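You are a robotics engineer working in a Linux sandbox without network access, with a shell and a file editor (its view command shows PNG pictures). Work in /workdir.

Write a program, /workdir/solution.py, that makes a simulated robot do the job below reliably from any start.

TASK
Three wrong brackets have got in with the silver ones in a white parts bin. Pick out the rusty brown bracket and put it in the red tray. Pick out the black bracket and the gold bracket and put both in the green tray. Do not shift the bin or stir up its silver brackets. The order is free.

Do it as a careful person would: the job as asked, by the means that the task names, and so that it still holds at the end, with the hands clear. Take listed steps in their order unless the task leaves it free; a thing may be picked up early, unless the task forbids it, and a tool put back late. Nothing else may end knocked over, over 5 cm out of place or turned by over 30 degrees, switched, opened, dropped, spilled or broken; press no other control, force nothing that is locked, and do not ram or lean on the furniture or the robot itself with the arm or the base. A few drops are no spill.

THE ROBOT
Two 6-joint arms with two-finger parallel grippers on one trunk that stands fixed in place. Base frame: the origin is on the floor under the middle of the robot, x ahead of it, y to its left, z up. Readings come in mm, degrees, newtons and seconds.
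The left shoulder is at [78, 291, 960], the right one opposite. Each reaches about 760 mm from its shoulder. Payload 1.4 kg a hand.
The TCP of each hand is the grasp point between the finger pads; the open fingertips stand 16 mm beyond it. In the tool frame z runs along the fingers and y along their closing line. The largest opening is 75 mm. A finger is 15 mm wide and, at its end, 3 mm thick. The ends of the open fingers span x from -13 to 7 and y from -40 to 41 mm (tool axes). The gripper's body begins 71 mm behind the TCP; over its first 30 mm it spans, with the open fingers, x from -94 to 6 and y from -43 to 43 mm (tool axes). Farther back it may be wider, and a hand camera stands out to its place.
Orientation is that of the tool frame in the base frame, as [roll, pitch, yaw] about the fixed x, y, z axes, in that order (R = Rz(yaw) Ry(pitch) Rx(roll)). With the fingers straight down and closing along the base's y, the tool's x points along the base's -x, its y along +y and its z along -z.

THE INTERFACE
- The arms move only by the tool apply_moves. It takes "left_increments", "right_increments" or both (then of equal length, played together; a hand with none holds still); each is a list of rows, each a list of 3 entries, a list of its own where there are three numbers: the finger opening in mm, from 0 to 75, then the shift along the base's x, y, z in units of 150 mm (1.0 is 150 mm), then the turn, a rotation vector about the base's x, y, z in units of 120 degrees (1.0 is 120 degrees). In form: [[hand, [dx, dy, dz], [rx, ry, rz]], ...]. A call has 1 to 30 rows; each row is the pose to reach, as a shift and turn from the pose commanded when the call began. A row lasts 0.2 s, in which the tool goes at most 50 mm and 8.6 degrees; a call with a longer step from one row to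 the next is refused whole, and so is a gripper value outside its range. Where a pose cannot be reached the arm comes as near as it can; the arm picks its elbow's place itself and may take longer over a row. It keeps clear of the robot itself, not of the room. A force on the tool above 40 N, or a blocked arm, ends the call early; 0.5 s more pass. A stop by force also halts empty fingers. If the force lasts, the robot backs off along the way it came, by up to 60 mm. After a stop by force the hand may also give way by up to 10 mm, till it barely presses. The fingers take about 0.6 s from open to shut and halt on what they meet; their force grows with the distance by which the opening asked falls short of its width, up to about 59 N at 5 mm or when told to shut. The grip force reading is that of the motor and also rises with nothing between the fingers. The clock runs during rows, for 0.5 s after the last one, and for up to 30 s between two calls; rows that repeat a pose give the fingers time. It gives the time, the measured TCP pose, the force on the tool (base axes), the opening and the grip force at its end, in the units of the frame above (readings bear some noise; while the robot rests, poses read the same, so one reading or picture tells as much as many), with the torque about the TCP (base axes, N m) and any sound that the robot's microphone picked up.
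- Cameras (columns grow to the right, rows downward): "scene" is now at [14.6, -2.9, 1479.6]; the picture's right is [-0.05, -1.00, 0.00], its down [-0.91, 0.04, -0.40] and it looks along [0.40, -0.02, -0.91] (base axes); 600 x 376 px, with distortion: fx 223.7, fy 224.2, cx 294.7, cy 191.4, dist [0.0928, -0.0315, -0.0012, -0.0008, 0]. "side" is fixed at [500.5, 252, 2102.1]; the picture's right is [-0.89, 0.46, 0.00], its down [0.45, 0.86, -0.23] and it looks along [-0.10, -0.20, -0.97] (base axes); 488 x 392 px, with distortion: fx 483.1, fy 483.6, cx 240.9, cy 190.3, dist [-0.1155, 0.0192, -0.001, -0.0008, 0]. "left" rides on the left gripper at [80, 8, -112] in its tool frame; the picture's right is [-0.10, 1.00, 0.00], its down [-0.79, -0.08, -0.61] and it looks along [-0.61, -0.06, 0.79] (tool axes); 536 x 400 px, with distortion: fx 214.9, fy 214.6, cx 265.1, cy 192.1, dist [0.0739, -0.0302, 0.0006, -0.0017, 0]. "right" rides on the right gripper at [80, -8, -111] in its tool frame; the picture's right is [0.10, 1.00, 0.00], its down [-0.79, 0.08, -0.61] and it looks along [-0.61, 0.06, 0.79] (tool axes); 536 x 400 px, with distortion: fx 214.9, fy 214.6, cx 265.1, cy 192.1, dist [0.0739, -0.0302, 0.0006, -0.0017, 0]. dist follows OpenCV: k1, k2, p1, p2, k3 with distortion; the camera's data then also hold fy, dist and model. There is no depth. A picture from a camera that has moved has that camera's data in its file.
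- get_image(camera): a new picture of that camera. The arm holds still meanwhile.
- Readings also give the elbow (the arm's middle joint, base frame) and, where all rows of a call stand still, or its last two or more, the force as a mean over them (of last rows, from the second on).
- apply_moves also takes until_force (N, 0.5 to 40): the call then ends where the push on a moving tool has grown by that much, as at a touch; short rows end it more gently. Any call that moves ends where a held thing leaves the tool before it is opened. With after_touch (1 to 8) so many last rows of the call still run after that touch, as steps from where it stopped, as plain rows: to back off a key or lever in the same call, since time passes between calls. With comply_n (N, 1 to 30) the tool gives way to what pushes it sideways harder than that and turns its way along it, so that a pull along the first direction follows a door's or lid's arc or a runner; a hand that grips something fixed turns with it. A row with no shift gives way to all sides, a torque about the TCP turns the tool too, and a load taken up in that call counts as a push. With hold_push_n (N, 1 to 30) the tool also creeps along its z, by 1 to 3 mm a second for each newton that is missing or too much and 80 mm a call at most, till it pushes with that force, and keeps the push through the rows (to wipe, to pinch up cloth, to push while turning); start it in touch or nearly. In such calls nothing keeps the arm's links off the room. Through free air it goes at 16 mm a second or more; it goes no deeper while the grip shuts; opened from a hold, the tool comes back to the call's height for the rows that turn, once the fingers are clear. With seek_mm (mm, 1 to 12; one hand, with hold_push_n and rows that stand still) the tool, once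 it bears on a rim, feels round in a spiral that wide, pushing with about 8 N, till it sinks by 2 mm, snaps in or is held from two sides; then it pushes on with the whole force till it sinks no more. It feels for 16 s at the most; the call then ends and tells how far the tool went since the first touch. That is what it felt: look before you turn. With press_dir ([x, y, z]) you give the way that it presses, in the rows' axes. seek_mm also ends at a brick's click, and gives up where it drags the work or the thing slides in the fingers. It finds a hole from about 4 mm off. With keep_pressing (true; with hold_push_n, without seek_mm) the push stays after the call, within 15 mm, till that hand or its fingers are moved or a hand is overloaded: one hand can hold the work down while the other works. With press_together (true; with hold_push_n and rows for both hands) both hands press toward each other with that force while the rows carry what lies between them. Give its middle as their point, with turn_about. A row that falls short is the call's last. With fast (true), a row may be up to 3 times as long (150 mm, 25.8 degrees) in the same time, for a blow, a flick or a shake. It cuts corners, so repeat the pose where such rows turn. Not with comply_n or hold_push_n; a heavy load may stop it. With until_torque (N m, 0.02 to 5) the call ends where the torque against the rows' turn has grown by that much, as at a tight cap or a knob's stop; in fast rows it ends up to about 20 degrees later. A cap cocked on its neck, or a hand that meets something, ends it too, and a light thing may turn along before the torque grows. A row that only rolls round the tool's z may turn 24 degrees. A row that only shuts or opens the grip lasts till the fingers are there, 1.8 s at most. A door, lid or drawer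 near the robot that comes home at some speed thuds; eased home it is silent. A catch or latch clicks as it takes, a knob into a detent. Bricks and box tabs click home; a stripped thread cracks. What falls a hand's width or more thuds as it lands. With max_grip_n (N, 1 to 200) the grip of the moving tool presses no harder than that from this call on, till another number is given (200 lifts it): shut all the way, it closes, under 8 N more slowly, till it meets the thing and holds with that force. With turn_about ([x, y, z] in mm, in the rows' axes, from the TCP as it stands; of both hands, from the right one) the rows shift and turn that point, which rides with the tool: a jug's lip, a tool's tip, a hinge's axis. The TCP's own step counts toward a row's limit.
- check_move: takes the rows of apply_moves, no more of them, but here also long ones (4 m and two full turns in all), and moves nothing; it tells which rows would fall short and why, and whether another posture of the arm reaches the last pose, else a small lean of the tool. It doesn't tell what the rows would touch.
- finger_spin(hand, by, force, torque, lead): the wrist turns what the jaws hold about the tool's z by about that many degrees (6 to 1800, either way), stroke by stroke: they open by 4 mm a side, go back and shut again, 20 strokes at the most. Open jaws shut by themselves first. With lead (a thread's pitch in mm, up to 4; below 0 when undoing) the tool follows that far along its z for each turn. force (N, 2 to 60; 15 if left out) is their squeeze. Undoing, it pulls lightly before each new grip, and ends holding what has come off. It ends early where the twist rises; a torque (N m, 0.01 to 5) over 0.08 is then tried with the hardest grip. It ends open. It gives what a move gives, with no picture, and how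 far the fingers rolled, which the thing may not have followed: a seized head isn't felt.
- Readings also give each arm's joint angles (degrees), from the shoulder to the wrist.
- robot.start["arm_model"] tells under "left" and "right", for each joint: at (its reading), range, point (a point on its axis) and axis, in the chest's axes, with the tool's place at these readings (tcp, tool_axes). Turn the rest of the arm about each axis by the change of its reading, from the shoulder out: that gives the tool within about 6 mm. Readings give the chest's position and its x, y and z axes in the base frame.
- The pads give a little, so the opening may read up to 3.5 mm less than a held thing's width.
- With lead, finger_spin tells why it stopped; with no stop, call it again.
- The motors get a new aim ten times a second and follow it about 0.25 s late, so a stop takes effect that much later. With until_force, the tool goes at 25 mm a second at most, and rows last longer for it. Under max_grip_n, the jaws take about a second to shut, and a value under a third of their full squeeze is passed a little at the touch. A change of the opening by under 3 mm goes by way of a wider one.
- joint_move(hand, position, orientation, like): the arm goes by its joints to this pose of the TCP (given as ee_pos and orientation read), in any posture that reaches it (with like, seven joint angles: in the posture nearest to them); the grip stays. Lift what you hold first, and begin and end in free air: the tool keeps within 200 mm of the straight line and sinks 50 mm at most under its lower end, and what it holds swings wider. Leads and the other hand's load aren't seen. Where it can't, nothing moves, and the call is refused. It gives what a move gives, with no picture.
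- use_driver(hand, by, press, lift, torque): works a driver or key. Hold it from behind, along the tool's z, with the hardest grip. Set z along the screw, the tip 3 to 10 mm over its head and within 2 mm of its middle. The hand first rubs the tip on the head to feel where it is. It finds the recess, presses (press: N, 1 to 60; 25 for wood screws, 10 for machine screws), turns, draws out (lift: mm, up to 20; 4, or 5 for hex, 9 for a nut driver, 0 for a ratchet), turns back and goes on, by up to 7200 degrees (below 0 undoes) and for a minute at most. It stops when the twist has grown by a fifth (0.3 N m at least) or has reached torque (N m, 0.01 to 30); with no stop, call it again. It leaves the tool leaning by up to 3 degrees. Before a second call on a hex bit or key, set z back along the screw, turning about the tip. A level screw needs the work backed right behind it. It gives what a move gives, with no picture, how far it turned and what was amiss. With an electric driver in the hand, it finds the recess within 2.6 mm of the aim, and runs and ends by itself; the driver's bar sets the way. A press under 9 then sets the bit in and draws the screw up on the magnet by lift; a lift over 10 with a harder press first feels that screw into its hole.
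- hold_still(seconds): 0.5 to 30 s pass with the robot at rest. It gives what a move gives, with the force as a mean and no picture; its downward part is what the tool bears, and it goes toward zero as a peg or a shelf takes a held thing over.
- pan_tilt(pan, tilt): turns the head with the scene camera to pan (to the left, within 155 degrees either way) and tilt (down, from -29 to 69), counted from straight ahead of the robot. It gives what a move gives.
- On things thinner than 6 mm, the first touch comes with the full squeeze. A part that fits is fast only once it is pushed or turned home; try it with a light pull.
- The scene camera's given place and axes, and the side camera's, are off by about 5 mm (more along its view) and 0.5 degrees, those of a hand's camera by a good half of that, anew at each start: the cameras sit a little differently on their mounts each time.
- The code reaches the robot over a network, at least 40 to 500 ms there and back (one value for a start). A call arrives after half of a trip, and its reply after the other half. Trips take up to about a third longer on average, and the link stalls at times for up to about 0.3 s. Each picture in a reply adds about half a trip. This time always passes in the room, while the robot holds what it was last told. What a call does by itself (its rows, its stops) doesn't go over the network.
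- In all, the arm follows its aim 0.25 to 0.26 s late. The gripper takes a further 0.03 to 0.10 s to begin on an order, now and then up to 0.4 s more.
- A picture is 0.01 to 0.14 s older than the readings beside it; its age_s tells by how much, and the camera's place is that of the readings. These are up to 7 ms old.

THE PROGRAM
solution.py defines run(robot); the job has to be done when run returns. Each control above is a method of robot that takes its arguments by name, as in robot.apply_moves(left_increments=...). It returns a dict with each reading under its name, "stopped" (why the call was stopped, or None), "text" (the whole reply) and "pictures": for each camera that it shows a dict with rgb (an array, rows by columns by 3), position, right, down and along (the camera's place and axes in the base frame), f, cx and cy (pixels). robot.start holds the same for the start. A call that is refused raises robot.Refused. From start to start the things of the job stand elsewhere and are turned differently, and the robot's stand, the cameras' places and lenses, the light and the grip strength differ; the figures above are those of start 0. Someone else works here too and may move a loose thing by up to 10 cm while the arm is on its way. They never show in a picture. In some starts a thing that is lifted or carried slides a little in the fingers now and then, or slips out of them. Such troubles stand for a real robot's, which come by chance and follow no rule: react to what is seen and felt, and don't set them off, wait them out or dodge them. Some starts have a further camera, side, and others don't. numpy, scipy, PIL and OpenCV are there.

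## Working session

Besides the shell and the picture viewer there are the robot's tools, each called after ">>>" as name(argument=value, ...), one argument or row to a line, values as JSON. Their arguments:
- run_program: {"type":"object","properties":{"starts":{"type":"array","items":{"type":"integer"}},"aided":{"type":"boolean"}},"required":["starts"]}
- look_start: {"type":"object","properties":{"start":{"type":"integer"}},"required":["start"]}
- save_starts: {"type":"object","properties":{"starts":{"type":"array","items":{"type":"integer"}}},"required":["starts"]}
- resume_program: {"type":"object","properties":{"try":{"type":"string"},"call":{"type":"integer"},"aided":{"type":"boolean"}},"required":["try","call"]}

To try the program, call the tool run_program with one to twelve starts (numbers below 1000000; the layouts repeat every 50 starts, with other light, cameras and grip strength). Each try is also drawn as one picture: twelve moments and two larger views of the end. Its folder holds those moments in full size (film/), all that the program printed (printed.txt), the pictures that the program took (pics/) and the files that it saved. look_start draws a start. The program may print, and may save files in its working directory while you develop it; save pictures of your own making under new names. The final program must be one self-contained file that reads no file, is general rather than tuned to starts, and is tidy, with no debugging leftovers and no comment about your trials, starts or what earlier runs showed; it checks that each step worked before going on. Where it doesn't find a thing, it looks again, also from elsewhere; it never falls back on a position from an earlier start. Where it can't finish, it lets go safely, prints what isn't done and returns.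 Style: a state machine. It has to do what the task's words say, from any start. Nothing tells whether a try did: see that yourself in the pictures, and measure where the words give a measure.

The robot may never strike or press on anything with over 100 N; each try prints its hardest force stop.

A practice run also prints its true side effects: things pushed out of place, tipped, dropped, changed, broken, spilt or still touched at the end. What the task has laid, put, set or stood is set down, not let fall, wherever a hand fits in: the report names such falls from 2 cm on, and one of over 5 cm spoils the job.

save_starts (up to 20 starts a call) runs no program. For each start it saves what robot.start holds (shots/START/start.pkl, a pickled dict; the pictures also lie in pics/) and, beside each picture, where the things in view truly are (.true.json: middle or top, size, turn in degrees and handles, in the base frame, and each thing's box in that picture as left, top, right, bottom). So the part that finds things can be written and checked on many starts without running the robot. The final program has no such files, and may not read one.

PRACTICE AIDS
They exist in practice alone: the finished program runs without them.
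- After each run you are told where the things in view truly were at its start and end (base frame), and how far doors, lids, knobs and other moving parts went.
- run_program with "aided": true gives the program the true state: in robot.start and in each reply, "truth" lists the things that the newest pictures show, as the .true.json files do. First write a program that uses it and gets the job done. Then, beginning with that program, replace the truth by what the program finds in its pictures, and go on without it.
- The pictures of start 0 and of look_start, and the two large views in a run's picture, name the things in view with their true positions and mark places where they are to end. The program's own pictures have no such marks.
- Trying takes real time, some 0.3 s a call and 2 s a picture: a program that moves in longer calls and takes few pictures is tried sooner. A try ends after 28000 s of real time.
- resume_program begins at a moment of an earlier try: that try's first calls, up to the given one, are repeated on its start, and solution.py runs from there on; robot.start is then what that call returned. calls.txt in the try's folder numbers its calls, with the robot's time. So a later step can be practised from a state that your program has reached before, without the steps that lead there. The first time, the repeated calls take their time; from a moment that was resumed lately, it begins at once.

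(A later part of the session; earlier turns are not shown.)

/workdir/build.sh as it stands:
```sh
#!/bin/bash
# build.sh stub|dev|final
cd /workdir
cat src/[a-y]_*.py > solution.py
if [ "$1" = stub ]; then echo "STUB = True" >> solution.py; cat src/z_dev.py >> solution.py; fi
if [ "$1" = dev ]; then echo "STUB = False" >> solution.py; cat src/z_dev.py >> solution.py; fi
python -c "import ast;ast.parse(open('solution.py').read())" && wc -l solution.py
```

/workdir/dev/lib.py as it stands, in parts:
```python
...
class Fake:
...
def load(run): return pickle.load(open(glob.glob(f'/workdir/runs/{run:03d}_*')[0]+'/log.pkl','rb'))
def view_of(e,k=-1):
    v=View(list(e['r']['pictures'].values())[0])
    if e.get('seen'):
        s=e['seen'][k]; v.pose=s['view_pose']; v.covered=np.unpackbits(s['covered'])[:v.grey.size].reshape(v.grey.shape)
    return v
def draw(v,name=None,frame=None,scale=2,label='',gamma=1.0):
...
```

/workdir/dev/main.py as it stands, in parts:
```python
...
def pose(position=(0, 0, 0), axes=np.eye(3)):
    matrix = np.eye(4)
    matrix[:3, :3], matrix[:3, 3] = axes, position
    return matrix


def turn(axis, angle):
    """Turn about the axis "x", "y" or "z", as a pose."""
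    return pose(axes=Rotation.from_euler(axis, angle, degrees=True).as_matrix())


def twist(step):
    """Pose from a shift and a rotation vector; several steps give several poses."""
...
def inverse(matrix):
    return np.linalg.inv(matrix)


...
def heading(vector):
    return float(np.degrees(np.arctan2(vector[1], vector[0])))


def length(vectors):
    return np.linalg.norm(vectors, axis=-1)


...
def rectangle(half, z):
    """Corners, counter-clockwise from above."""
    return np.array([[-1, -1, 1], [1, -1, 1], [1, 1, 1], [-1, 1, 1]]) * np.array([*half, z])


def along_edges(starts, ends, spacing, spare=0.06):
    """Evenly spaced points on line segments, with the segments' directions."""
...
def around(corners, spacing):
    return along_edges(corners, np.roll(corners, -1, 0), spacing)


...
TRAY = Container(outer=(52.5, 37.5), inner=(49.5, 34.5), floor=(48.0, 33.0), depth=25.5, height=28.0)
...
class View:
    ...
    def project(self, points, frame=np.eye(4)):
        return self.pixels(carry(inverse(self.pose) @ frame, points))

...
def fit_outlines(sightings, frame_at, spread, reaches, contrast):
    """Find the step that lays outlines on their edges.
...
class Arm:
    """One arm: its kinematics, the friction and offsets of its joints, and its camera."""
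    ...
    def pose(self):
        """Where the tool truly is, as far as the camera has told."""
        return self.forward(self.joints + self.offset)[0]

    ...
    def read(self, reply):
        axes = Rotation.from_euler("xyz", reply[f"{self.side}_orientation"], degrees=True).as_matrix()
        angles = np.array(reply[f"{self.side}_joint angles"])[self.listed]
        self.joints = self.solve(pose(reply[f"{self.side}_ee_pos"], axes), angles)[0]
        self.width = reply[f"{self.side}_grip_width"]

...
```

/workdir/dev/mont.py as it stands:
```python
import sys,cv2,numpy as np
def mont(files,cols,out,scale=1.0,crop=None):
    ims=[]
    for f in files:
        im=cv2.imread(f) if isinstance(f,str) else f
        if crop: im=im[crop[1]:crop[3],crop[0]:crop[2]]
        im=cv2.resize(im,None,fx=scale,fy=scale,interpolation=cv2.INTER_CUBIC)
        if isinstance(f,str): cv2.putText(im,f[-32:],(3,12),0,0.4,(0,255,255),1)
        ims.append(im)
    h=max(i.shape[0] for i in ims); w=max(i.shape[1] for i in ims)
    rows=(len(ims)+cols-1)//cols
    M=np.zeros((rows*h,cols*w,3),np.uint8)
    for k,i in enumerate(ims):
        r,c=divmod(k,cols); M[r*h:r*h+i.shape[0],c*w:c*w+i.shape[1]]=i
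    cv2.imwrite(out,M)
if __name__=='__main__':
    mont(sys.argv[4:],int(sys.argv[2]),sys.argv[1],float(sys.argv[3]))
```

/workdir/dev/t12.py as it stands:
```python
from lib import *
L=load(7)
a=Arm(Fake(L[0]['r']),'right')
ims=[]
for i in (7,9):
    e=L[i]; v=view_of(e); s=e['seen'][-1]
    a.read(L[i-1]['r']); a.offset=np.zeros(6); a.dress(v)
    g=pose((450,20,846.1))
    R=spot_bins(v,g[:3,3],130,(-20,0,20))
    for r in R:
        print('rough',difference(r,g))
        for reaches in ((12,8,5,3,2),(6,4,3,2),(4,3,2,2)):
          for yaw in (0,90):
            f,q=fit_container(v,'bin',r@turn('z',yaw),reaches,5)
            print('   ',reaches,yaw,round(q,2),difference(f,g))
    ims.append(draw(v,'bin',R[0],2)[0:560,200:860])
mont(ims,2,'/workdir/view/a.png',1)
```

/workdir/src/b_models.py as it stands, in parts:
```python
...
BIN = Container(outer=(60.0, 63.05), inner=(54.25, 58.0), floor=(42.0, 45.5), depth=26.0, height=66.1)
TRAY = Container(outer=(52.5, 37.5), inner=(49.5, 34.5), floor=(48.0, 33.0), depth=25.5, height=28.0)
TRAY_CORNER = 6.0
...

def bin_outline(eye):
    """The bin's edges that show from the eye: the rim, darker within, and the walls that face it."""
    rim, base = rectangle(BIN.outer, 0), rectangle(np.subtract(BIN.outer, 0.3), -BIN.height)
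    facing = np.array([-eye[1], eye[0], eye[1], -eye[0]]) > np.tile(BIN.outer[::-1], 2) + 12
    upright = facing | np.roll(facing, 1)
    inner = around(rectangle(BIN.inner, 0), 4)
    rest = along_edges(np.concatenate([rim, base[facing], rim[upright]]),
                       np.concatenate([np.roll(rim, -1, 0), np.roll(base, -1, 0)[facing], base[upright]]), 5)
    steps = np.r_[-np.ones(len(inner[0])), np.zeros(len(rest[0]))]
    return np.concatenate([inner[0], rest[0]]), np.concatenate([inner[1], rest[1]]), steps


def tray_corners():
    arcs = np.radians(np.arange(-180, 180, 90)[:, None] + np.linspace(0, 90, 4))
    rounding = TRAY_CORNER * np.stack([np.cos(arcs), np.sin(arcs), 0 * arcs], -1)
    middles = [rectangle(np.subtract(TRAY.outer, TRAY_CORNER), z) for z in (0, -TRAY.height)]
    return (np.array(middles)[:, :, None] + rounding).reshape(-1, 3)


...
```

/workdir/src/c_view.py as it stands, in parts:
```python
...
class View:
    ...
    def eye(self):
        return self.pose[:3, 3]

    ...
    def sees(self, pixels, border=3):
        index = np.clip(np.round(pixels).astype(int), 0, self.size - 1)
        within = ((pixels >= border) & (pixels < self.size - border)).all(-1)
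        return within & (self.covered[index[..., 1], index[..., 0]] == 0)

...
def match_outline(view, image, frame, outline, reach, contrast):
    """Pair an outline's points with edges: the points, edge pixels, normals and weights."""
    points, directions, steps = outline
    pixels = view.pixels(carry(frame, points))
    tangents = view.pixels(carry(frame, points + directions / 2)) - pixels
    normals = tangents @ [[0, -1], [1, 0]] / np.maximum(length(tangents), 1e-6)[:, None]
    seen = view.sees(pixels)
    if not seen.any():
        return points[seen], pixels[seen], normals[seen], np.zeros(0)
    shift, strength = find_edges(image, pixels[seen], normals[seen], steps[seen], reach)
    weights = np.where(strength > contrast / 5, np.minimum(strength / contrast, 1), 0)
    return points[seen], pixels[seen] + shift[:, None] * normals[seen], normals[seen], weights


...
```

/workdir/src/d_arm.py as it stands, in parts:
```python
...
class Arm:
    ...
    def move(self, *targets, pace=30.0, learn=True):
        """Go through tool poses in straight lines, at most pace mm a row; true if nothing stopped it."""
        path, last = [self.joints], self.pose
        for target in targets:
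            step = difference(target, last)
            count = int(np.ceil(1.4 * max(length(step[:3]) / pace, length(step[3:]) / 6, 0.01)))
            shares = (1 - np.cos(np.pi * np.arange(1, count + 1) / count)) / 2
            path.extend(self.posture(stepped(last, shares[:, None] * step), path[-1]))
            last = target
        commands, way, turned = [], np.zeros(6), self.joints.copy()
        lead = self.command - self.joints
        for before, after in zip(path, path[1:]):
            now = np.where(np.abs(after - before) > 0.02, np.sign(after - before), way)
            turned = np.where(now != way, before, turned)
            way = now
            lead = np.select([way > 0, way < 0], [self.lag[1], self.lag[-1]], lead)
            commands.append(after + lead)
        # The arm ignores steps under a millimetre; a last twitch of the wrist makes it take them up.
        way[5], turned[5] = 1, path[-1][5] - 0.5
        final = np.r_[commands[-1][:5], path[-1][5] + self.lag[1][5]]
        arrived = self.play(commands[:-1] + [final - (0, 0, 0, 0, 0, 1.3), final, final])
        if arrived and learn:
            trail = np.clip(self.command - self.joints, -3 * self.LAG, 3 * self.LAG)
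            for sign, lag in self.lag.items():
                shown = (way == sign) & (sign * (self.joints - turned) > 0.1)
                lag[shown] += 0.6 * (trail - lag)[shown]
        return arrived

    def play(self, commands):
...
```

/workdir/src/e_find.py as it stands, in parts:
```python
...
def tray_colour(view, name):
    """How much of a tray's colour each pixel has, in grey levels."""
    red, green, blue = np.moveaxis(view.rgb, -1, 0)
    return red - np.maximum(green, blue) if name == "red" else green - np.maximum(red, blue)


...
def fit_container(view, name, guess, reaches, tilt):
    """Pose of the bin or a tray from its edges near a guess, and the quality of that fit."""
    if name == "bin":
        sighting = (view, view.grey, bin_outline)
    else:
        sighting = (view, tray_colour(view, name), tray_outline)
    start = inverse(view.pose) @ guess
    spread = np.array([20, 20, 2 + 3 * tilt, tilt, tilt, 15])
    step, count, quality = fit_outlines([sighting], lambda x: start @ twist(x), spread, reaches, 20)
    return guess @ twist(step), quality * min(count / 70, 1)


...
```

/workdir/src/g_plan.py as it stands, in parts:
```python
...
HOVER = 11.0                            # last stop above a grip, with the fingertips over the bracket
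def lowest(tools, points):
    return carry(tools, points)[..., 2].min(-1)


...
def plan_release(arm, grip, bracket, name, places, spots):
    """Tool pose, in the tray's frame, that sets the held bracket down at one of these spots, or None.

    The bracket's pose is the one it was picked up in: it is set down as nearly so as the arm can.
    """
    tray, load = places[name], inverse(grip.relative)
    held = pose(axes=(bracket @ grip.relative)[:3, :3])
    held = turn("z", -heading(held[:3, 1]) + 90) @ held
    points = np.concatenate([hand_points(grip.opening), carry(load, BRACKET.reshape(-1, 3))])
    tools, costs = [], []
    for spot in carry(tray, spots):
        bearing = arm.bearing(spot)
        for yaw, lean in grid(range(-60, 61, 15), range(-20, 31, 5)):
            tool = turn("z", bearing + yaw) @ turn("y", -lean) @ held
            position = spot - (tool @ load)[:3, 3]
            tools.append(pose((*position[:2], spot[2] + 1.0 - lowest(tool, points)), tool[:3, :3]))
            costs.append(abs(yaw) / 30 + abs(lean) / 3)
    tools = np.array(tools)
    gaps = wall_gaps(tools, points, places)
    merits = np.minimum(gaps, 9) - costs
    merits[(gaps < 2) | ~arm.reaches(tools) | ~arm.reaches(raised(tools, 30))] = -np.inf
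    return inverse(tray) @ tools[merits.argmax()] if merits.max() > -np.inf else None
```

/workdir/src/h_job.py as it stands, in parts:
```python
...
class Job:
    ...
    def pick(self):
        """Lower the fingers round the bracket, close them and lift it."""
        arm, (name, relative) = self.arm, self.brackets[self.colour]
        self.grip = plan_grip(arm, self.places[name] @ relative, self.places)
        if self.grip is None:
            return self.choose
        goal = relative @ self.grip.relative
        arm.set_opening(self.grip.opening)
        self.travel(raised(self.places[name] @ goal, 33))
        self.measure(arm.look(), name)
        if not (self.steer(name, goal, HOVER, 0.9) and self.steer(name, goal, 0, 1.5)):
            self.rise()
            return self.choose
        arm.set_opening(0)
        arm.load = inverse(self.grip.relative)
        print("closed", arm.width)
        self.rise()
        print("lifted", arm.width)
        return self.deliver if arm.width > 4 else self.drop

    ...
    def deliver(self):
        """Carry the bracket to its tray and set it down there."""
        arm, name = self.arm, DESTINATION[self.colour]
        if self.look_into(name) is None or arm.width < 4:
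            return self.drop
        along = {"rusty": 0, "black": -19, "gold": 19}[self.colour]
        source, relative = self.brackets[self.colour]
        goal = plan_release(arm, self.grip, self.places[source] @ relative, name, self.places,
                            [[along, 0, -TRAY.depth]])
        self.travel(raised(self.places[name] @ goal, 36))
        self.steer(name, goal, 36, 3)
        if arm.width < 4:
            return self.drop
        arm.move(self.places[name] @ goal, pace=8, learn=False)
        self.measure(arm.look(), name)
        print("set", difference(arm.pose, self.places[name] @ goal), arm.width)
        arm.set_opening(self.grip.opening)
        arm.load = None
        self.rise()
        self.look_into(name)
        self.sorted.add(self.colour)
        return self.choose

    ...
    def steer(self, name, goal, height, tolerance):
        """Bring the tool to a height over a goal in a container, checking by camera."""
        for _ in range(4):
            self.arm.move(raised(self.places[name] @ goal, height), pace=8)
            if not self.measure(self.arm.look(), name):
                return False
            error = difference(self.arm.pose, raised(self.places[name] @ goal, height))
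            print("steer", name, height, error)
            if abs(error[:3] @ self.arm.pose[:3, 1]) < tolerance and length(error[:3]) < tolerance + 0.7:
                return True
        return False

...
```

View /workdir/view/a.png

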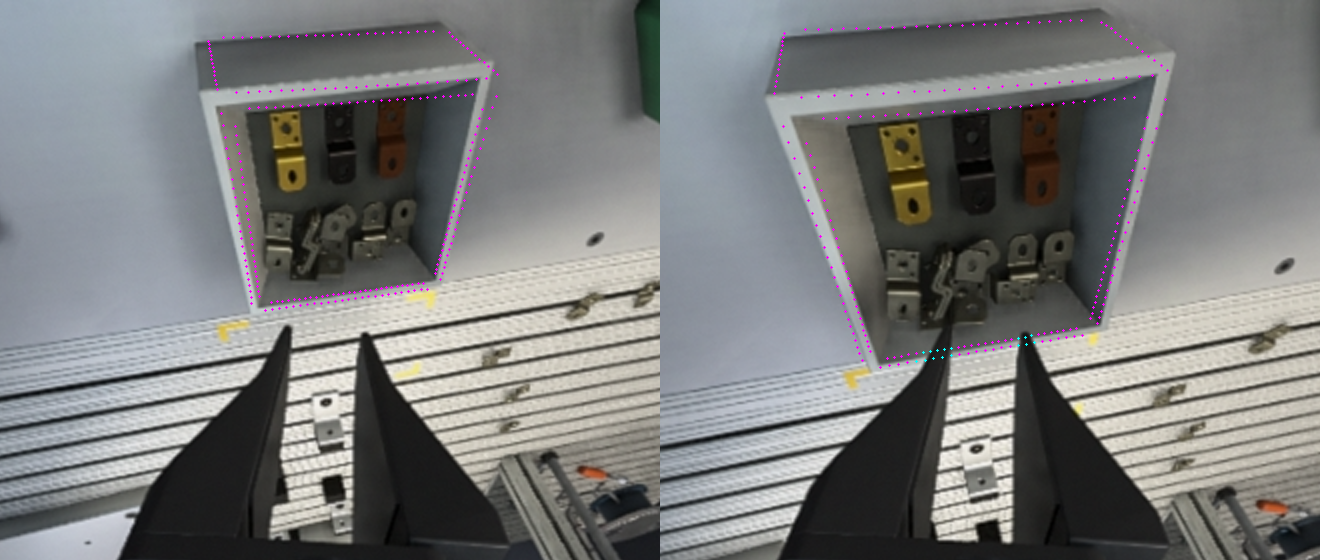

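```bash
cd /workdir; python - <<'E'
s=open('src/b_models.py').read()
old=s[s.index("def bin_outline"):s.index("def tray_corners")]
new='''def bin_outline(eye):
    """The bin's edges that show from the eye; the rim is brighter than the inside and the walls."""
    rim, base = rectangle(BIN.outer, 0), rectangle(np.subtract(BIN.outer, 0.3), -BIN.height)
    facing = np.array([-eye[1], eye[0], eye[1], -eye[0]]) > np.tile(BIN.outer[::-1], 2) + 12
    parts = [(*around(rectangle(BIN.inner, 0), 4), -1)]
    for i in range(4):
        parts.append((*along_edges([rim[i]], [rim[i - 3]], 5), int(facing[i])))
        if facing[i]:
            parts.append((*along_edges([base[i]], [base[i - 3]], 5), 0))
        if facing[i] or facing[i - 1]:
            parts.append((*along_edges([rim[i]], [base[i]], 5), 0))
    points, directions, steps = zip(*parts)
    return np.concatenate(points), np.concatenate(directions), np.repeat(steps, [len(p) for p in points])


'''
s=s.replace(old,new)
open('src/b_models.py','w').write(s)
s=open('src/c_view.py').read()
s=s.replace("    seen = view.sees(pixels)\n    if not seen.any():","    seen = view.sees(pixels) & ((steps != 0) | (reach <= 3))      # an edge of unknown sign has to be near\n    if not seen.any():")
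open('src/c_view.py','w').write(s)
E
python dev/t12.py | grep -v "^    (4"
```

```text
rough [ 7.50 15.00  0.00  0.00  0.00  0.00]
    (12, 8, 5, 3, 2) 0 0.88 [ 2.79 10.39  4.43  0.40 -2.48  2.57]
    (12, 8, 5, 3, 2) 90 0.65 [ 9.41 19.40 -6.00  0.08 -2.17 93.02]
    (6, 4, 3, 2) 0 0.88 [ 2.79 10.39  4.44  0.40 -2.48  2.57]
    (6, 4, 3, 2) 90 0.65 [ 9.41 19.40 -6.00  0.08 -2.17 93.02]
rough [ 32.14  24.33 -20.00   0.00   0.00  30.00]
    (12, 8, 5, 3, 2) 0 0.17 [ 35.11  25.11 -30.78   6.18  -3.04  36.41]
    (12, 8, 5, 3, 2) 90 0.18 [ 34.49  22.83 -29.41  14.45 -19.34 128.73]
    (6, 4, 3, 2) 0 0.17 [ 32.56  25.30 -23.50   2.86  -0.78  29.71]
    (6, 4, 3, 2) 90 0.18 [ 32.73  22.80 -21.18   9.44  -5.66 122.51]
rough [-19.93 -14.46  20.00   0.00   0.00  12.00]
    (12, 8, 5, 3, 2) 0 0.46 [-25.63  -8.34  35.05   0.21  -3.35   2.45]
    (12, 8, 5, 3, 2) 90 0.34 [-13.26  -5.03  -0.76 -24.43 -26.42  89.81]
    (6, 4, 3, 2) 0 0.28 [-14.08  19.74  -6.67 -38.73 -13.37  -3.82]
    (6, 4, 3, 2) 90 0.36 [-12.32  -6.51   5.22 -13.18 -14.06  91.76]
rough [ 5.00 10.00  0.00  0.00  0.00  0.00]
    (12, 8, 5, 3, 2) 0 0.84 [ 0.98 10.35  3.57  0.68 -2.51  2.62]
    (12, 8, 5, 3, 2) 90 0.52 [-0.24  8.12  9.30  4.63  3.66 92.53]
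    (6, 4, 3, 2) 0 0.62 [ 3.74 10.56  3.61  0.41  0.40  2.62]
    (6, 4, 3, 2) 90 0.51 [ 0.16  8.03  8.62  4.43  3.43 92.50]
rough [-17.40  -1.83  20.00   0.00   0.00   6.00]
    (12, 8, 5, 3, 2) 0 0.44 [-21.35  -2.57  23.87  -0.35  -2.51   2.38]
    (12, 8, 5, 3, 2) 90 0.57 [-15.05   7.61  12.72  -3.35  -3.40  92.43]
    (6, 4, 3, 2) 0 0.33 [-29.41 -22.88  50.87   6.57  15.61  11.60]
    (6, 4, 3, 2) 90 0.45 [-17.31   3.01  19.40   0.70  -0.59  92.75]
rough [ 28.08  38.64 -20.00   0.00   0.00  60.00]
    (12, 8, 5, 3, 2) 0 0.18 [ 28.46  41.33 -32.11 -11.69 -11.78  61.97]
    (12, 8, 5, 3, 2) 90 0.22 [ 19.30  40.16 -21.56 -57.28  19.23 135.56]
    (6, 4, 3, 2) 0 0.18 [ 28.62  41.58 -25.55  -4.30  -3.14  61.89]
    (6, 4, 3, 2) 90 0.15 [ 27.13  34.87 -17.22   2.70   4.89 146.16]
```

```bash
cd /workdir; cat > dev/t13.py <<'E'
from lib import *
L=load(7)
V=[(i,view_of(e),e['seen'][-1]) for i,e in enumerate(L) if e.get('seen') and e['seen'][-1]['name']!='bin']
def corners(p):
    ox,oy,r,inset,h=p
    arcs = np.radians(np.arange(-180, 180, 90)[:, None] + np.linspace(0, 90, 4))
    rounding = r * np.stack([np.cos(arcs), np.sin(arcs), 0 * arcs], -1)
    middles = [rectangle(np.subtract((ox,oy), r+k), z) for z,k in ((0,0),(-h,inset))]
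    return (np.array(middles)[:, :, None] + rounding).reshape(-1, 3)
def run(p,img,show=False):
    main.tray_corners=lambda: corners(p)
    out=[];Q=[]
    for i,v,s in V:
        g=s['frame']; start=inverse(v.pose)@g
        st,c,q=fit_outlines([(v,img(v,s['name']),tray_outline)],lambda x:start@twist(x),np.array([20,20,20,5,5,15]),(8,5,3,2,2),20)
        f=g@twist(st)
        # in the frame of the bare readings
        a=Arm.__new__(Arm); a.__dict__.update(A[s['side']].__dict__); a.read([e['r'] for e in L[:i] if 'clock' in e['r']][-1]); a.offset=OFF[s['side']]
        w=a.pose@s['mount']@inverse(v.pose)@f
        if show: print(i,s['name'],round(q,2),c,w[:3,3],np.degrees(w[:2,2]),round(heading(w[:3,0]),1))
        Q.append(q)
    return np.mean(Q)
A={h:Arm(Fake(L[0]['r']),h) for h in ('left','right')}
OFF={'right':np.array([0,.3,.27,1.14,-1.0,-.68]),'left':np.array([0,.06,.08,3.39,1.84,-.4])}
dark=lambda v,n:-v.rgb.min(2)
print(run((52.5,37.5,6,0,28),tray_colour,True))
print(run((52.5,37.5,6,0,28),dark,True))
from scipy.optimize import minimize
for p in [(52.5,37.5,6,0,28),(52.5,37.5,5,0,28),(52.5,37.5,7,0,28),(52.5,37.5,6,1,28),(52.5,37.5,6,0,27),(52.5,37.5,6,0,29),(52.5,37,6,0,28),(52.5,38,6,0,28),(52.5,37.5,6,2,28)]:
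    print(p,round(run(p,dark),3))
E
python dev/t13.py
```

```text
26 red 0.98 93 [ 425.78 -222.34  805.39] [-0.48  1.30] 11.6
29 red 0.7 125 [ 424.73 -219.07  804.51] [-0.01  0.88] 12.0
31 red 0.67 99 [ 423.67 -216.86  803.89] [-0.72  2.78] 12.1
35 red 0.99 105 [ 427.37 -216.86  804.03] [-0.22  0.08] 12.2
57 green 0.95 90 [378.46 264.62 805.99] [ 0.75 -0.22] 125.1
60 green 0.59 126 [378.92 263.57 807.08] [ 0.20 -0.87] 125.1
62 green 0.58 128 [378.59 262.39 806.68] [ 0.07 -1.00] 124.9
64 green 0.51 110 [378.64 261.89 806.04] [-0.32 -1.09] 124.9
68 green 0.89 107 [379.44 260.46 805.55] [-0.82 -1.57] 125.6
112 green 0.79 121 [380.17 260.61 805.59] [ 0.66 -0.74] 125.6
115 green 0.72 119 [381.31 256.71 805.22] [ 1.59 -1.61] 125.2
117 green 0.76 117 [380.77 256.00 804.65] [ 0.99 -1.99] 125.2
119 green 0.62 89 [381.19 256.90 806.41] [3.92 1.67] 124.7
123 green 0.96 113 [378.83 258.08 805.68] [ 0.41 -0.72] 125.3
0.7645483774448596
26 red 0.95 93 [ 424.84 -222.88  805.83] [-0.37  1.14] 11.5
29 red 0.78 125 [ 425.55 -219.23  804.40] [0.82 0.87] 12.1
31 red 0.76 99 [ 425.07 -217.45  803.34] [0.08 0.91] 12.1
35 red 0.99 105 [ 427.26 -217.00  804.35] [-0.20  0.18] 12.2
57 green 0.98 90 [378.31 264.29 806.33] [ 0.77 -0.60] 125.4
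60 green 0.73 126 [380.34 265.69 806.35] [1.74 2.27] 124.3
62 green 0.72 128 [380.05 264.53 806.18] [1.85 2.36] 124.2
64 green 0.7 110 [380.05 264.11 805.49] [0.95 1.00] 124.3
68 green 0.96 107 [379.37 260.37 806.26] [ 0.05 -1.04] 125.5
112 green 0.82 120 [380.19 260.27 805.65] [ 1.09 -1.18] 125.9
115 green 0.87 118 [381.17 256.48 804.86] [ 1.19 -2.01] 125.3
117 green 0.87 117 [380.44 256.06 804.66] [ 1.12 -2.17] 125.2
119 green 0.81 85 [381.15 254.99 804.11] [ 1.13 -1.86] 125.2
123 green 0.98 113 [378.75 257.90 806.25] [ 0.65 -0.50] 125.2
0.8519087408126828
(52.5, 37.5, 6, 0, 28) 0.852
(52.5, 37.5, 5, 0, 28) 0.847
(52.5, 37.5, 7, 0, 28) 0.842
(52.5, 37.5, 6, 1, 28) 0.844
(52.5, 37.5, 6, 0, 27) 0.864
(52.5, 37.5, 6, 0, 29) 0.841
(52.5, 37, 6, 0, 28) 0.838
(52.5, 38, 6, 0, 28) 0.819
(52.5, 37.5, 6, 2, 28) 0.852
```

```bash
cd /workdir; cat >> dev/t13.py <<'E'
main.tray_corners=lambda: corners((52.5,37.5,6,0,28))
ims=[]
for i,v,s in V:
    if i not in (31,64,60,35): continue
    g=s['frame']; start=inverse(v.pose)@g
    st,c,q=fit_outlines([(v,dark(v,0),tray_outline)],lambda x:start@twist(x),np.array([20,20,20,5,5,15]),(8,5,3,2,2),20)
    f=g@twist(st); im=draw(v,s['name'],f,4,gamma=.6)
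    for R in (rectangle(TRAY.outer,0),rectangle(TRAY.inner,0),rectangle(TRAY.floor,-24)):
        for u in v.project(around(R,4)[0],f): cv2.circle(im,tuple(((u+.5)*4-.5).round().astype(int)),1,(0,255,255),-1)
    u=v.project([[0,0,-10]],f)[0]*4; x,y=int(u[0])-450,max(int(u[1])-380,0); ims.append(im[y:y+760,x:x+900])
mont(ims,2,'/workdir/view/a.png',1)
E
python dev/t13.py >/dev/null
```

```text
(no output)
```

View /workdir/view/a.png

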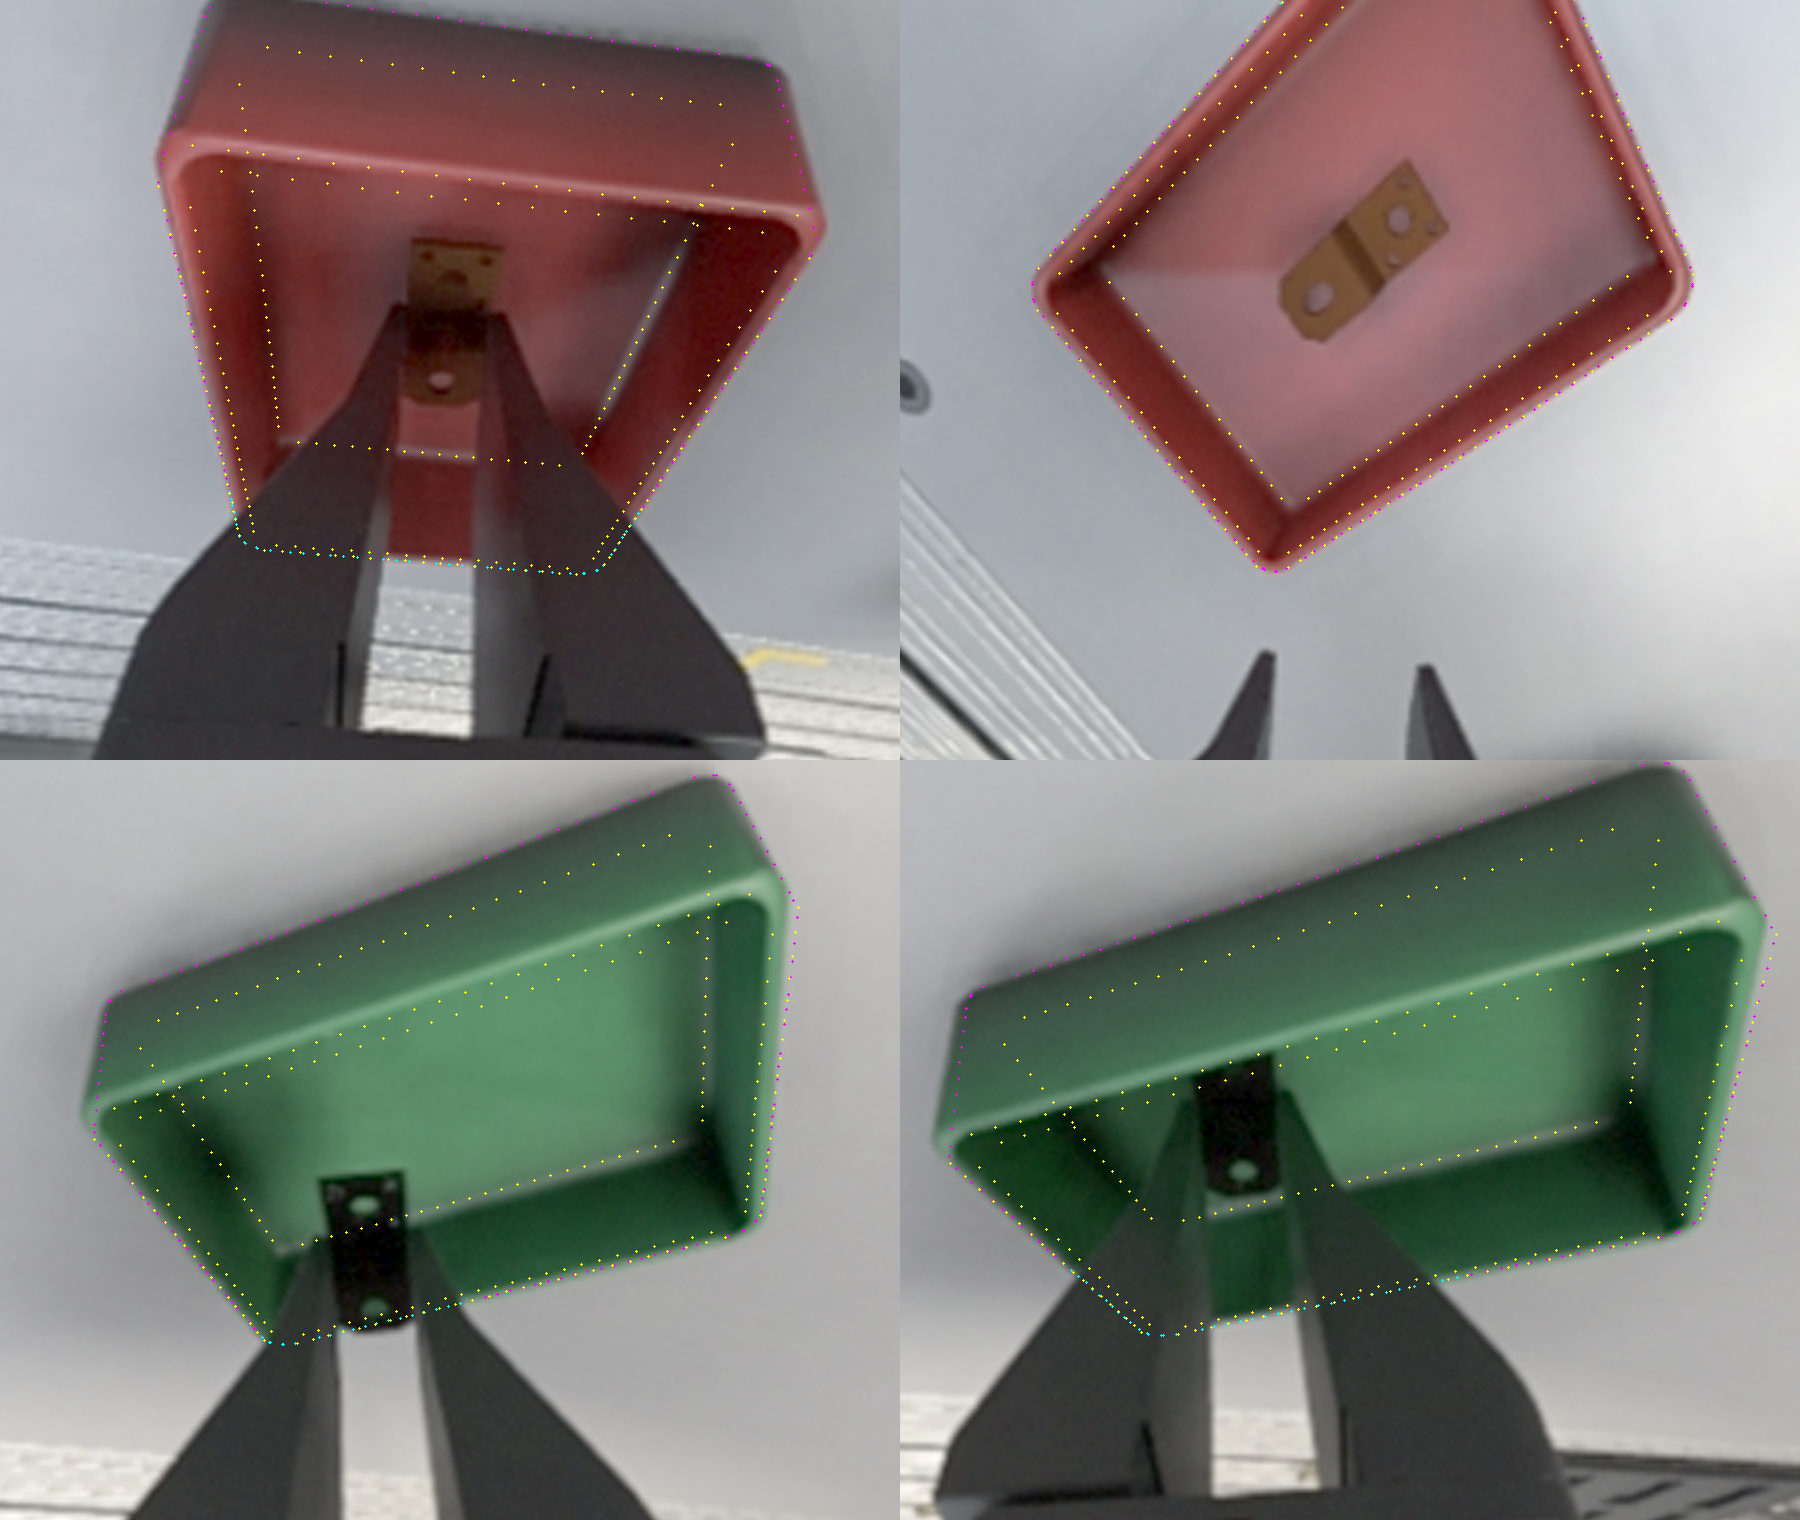

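```bash
cd /workdir; python - <<'E'
s=open('src/b_models.py').read()
s=s.replace("depth=25.5, height=28.0","depth=24.0, height=28.0")
s=s.replace("    middles = [rectangle(np.subtract(TRAY.outer, TRAY_CORNER), z) for z in (0, -TRAY.height)]","    middles = [rectangle(np.subtract(TRAY.outer, TRAY_CORNER), z) for z in (-0.5, 1.5 - TRAY.height)]")
open('src/b_models.py','w').write(s)
s=open('src/e_find.py').read()
s=s.replace("sighting = (view, tray_colour(view, name), tray_outline)","sighting = (view, -view.rgb.min(2), tray_outline)")
open('src/e_find.py','w').write(s)
s=open('src/g_plan.py').read()
s=s.replace("spot[2] + 1.0 - lowest(tool, points)","spot[2] + 3.0 - lowest(tool, points)")
open('src/g_plan.py','w').write(s)
s=open('src/d_arm.py').read()
old=s[s.index("            trail = np.clip"):s.index("        return arrived")]
new='''            for sign, lag in self.lag.items():
                trail = sign * np.clip(sign * (self.command - self.joints), -0.3 * self.LAG, 2.5 * self.LAG)
                shown = (way == sign) & (sign * (self.joints - turned) > 0.1)
                lag[shown] += 0.4 * (trail - lag)[shown]
'''
s=s.replace(old,new)
open('src/d_arm.py','w').write(s)
s=open('src/h_job.py').read()
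s=s.replace("self.steer(name, goal, HOVER, 0.9) and self.steer(name, goal, 0, 1.5)","self.steer(name, goal, HOVER, (3, 1.4, 4)) and self.steer(name, goal, 0, (4, 2.5, 2))")
s=s.replace("self.steer(name, goal, 36, 3)","self.steer(name, goal, 36, (3, 3, 5))")
s=s.replace("            if abs(error[:3] @ self.arm.pose[:3, 1]) < tolerance and length(error[:3]) < tolerance + 0.7:","            if (np.abs(error[:3] @ turn('z', heading(self.arm.pose[:3, 1]) - 90)[:3, :3]) < tolerance).all():")
open('src/h_job.py','w').write(s)
E
./build.sh stub
```

```text
995 solution.py
```

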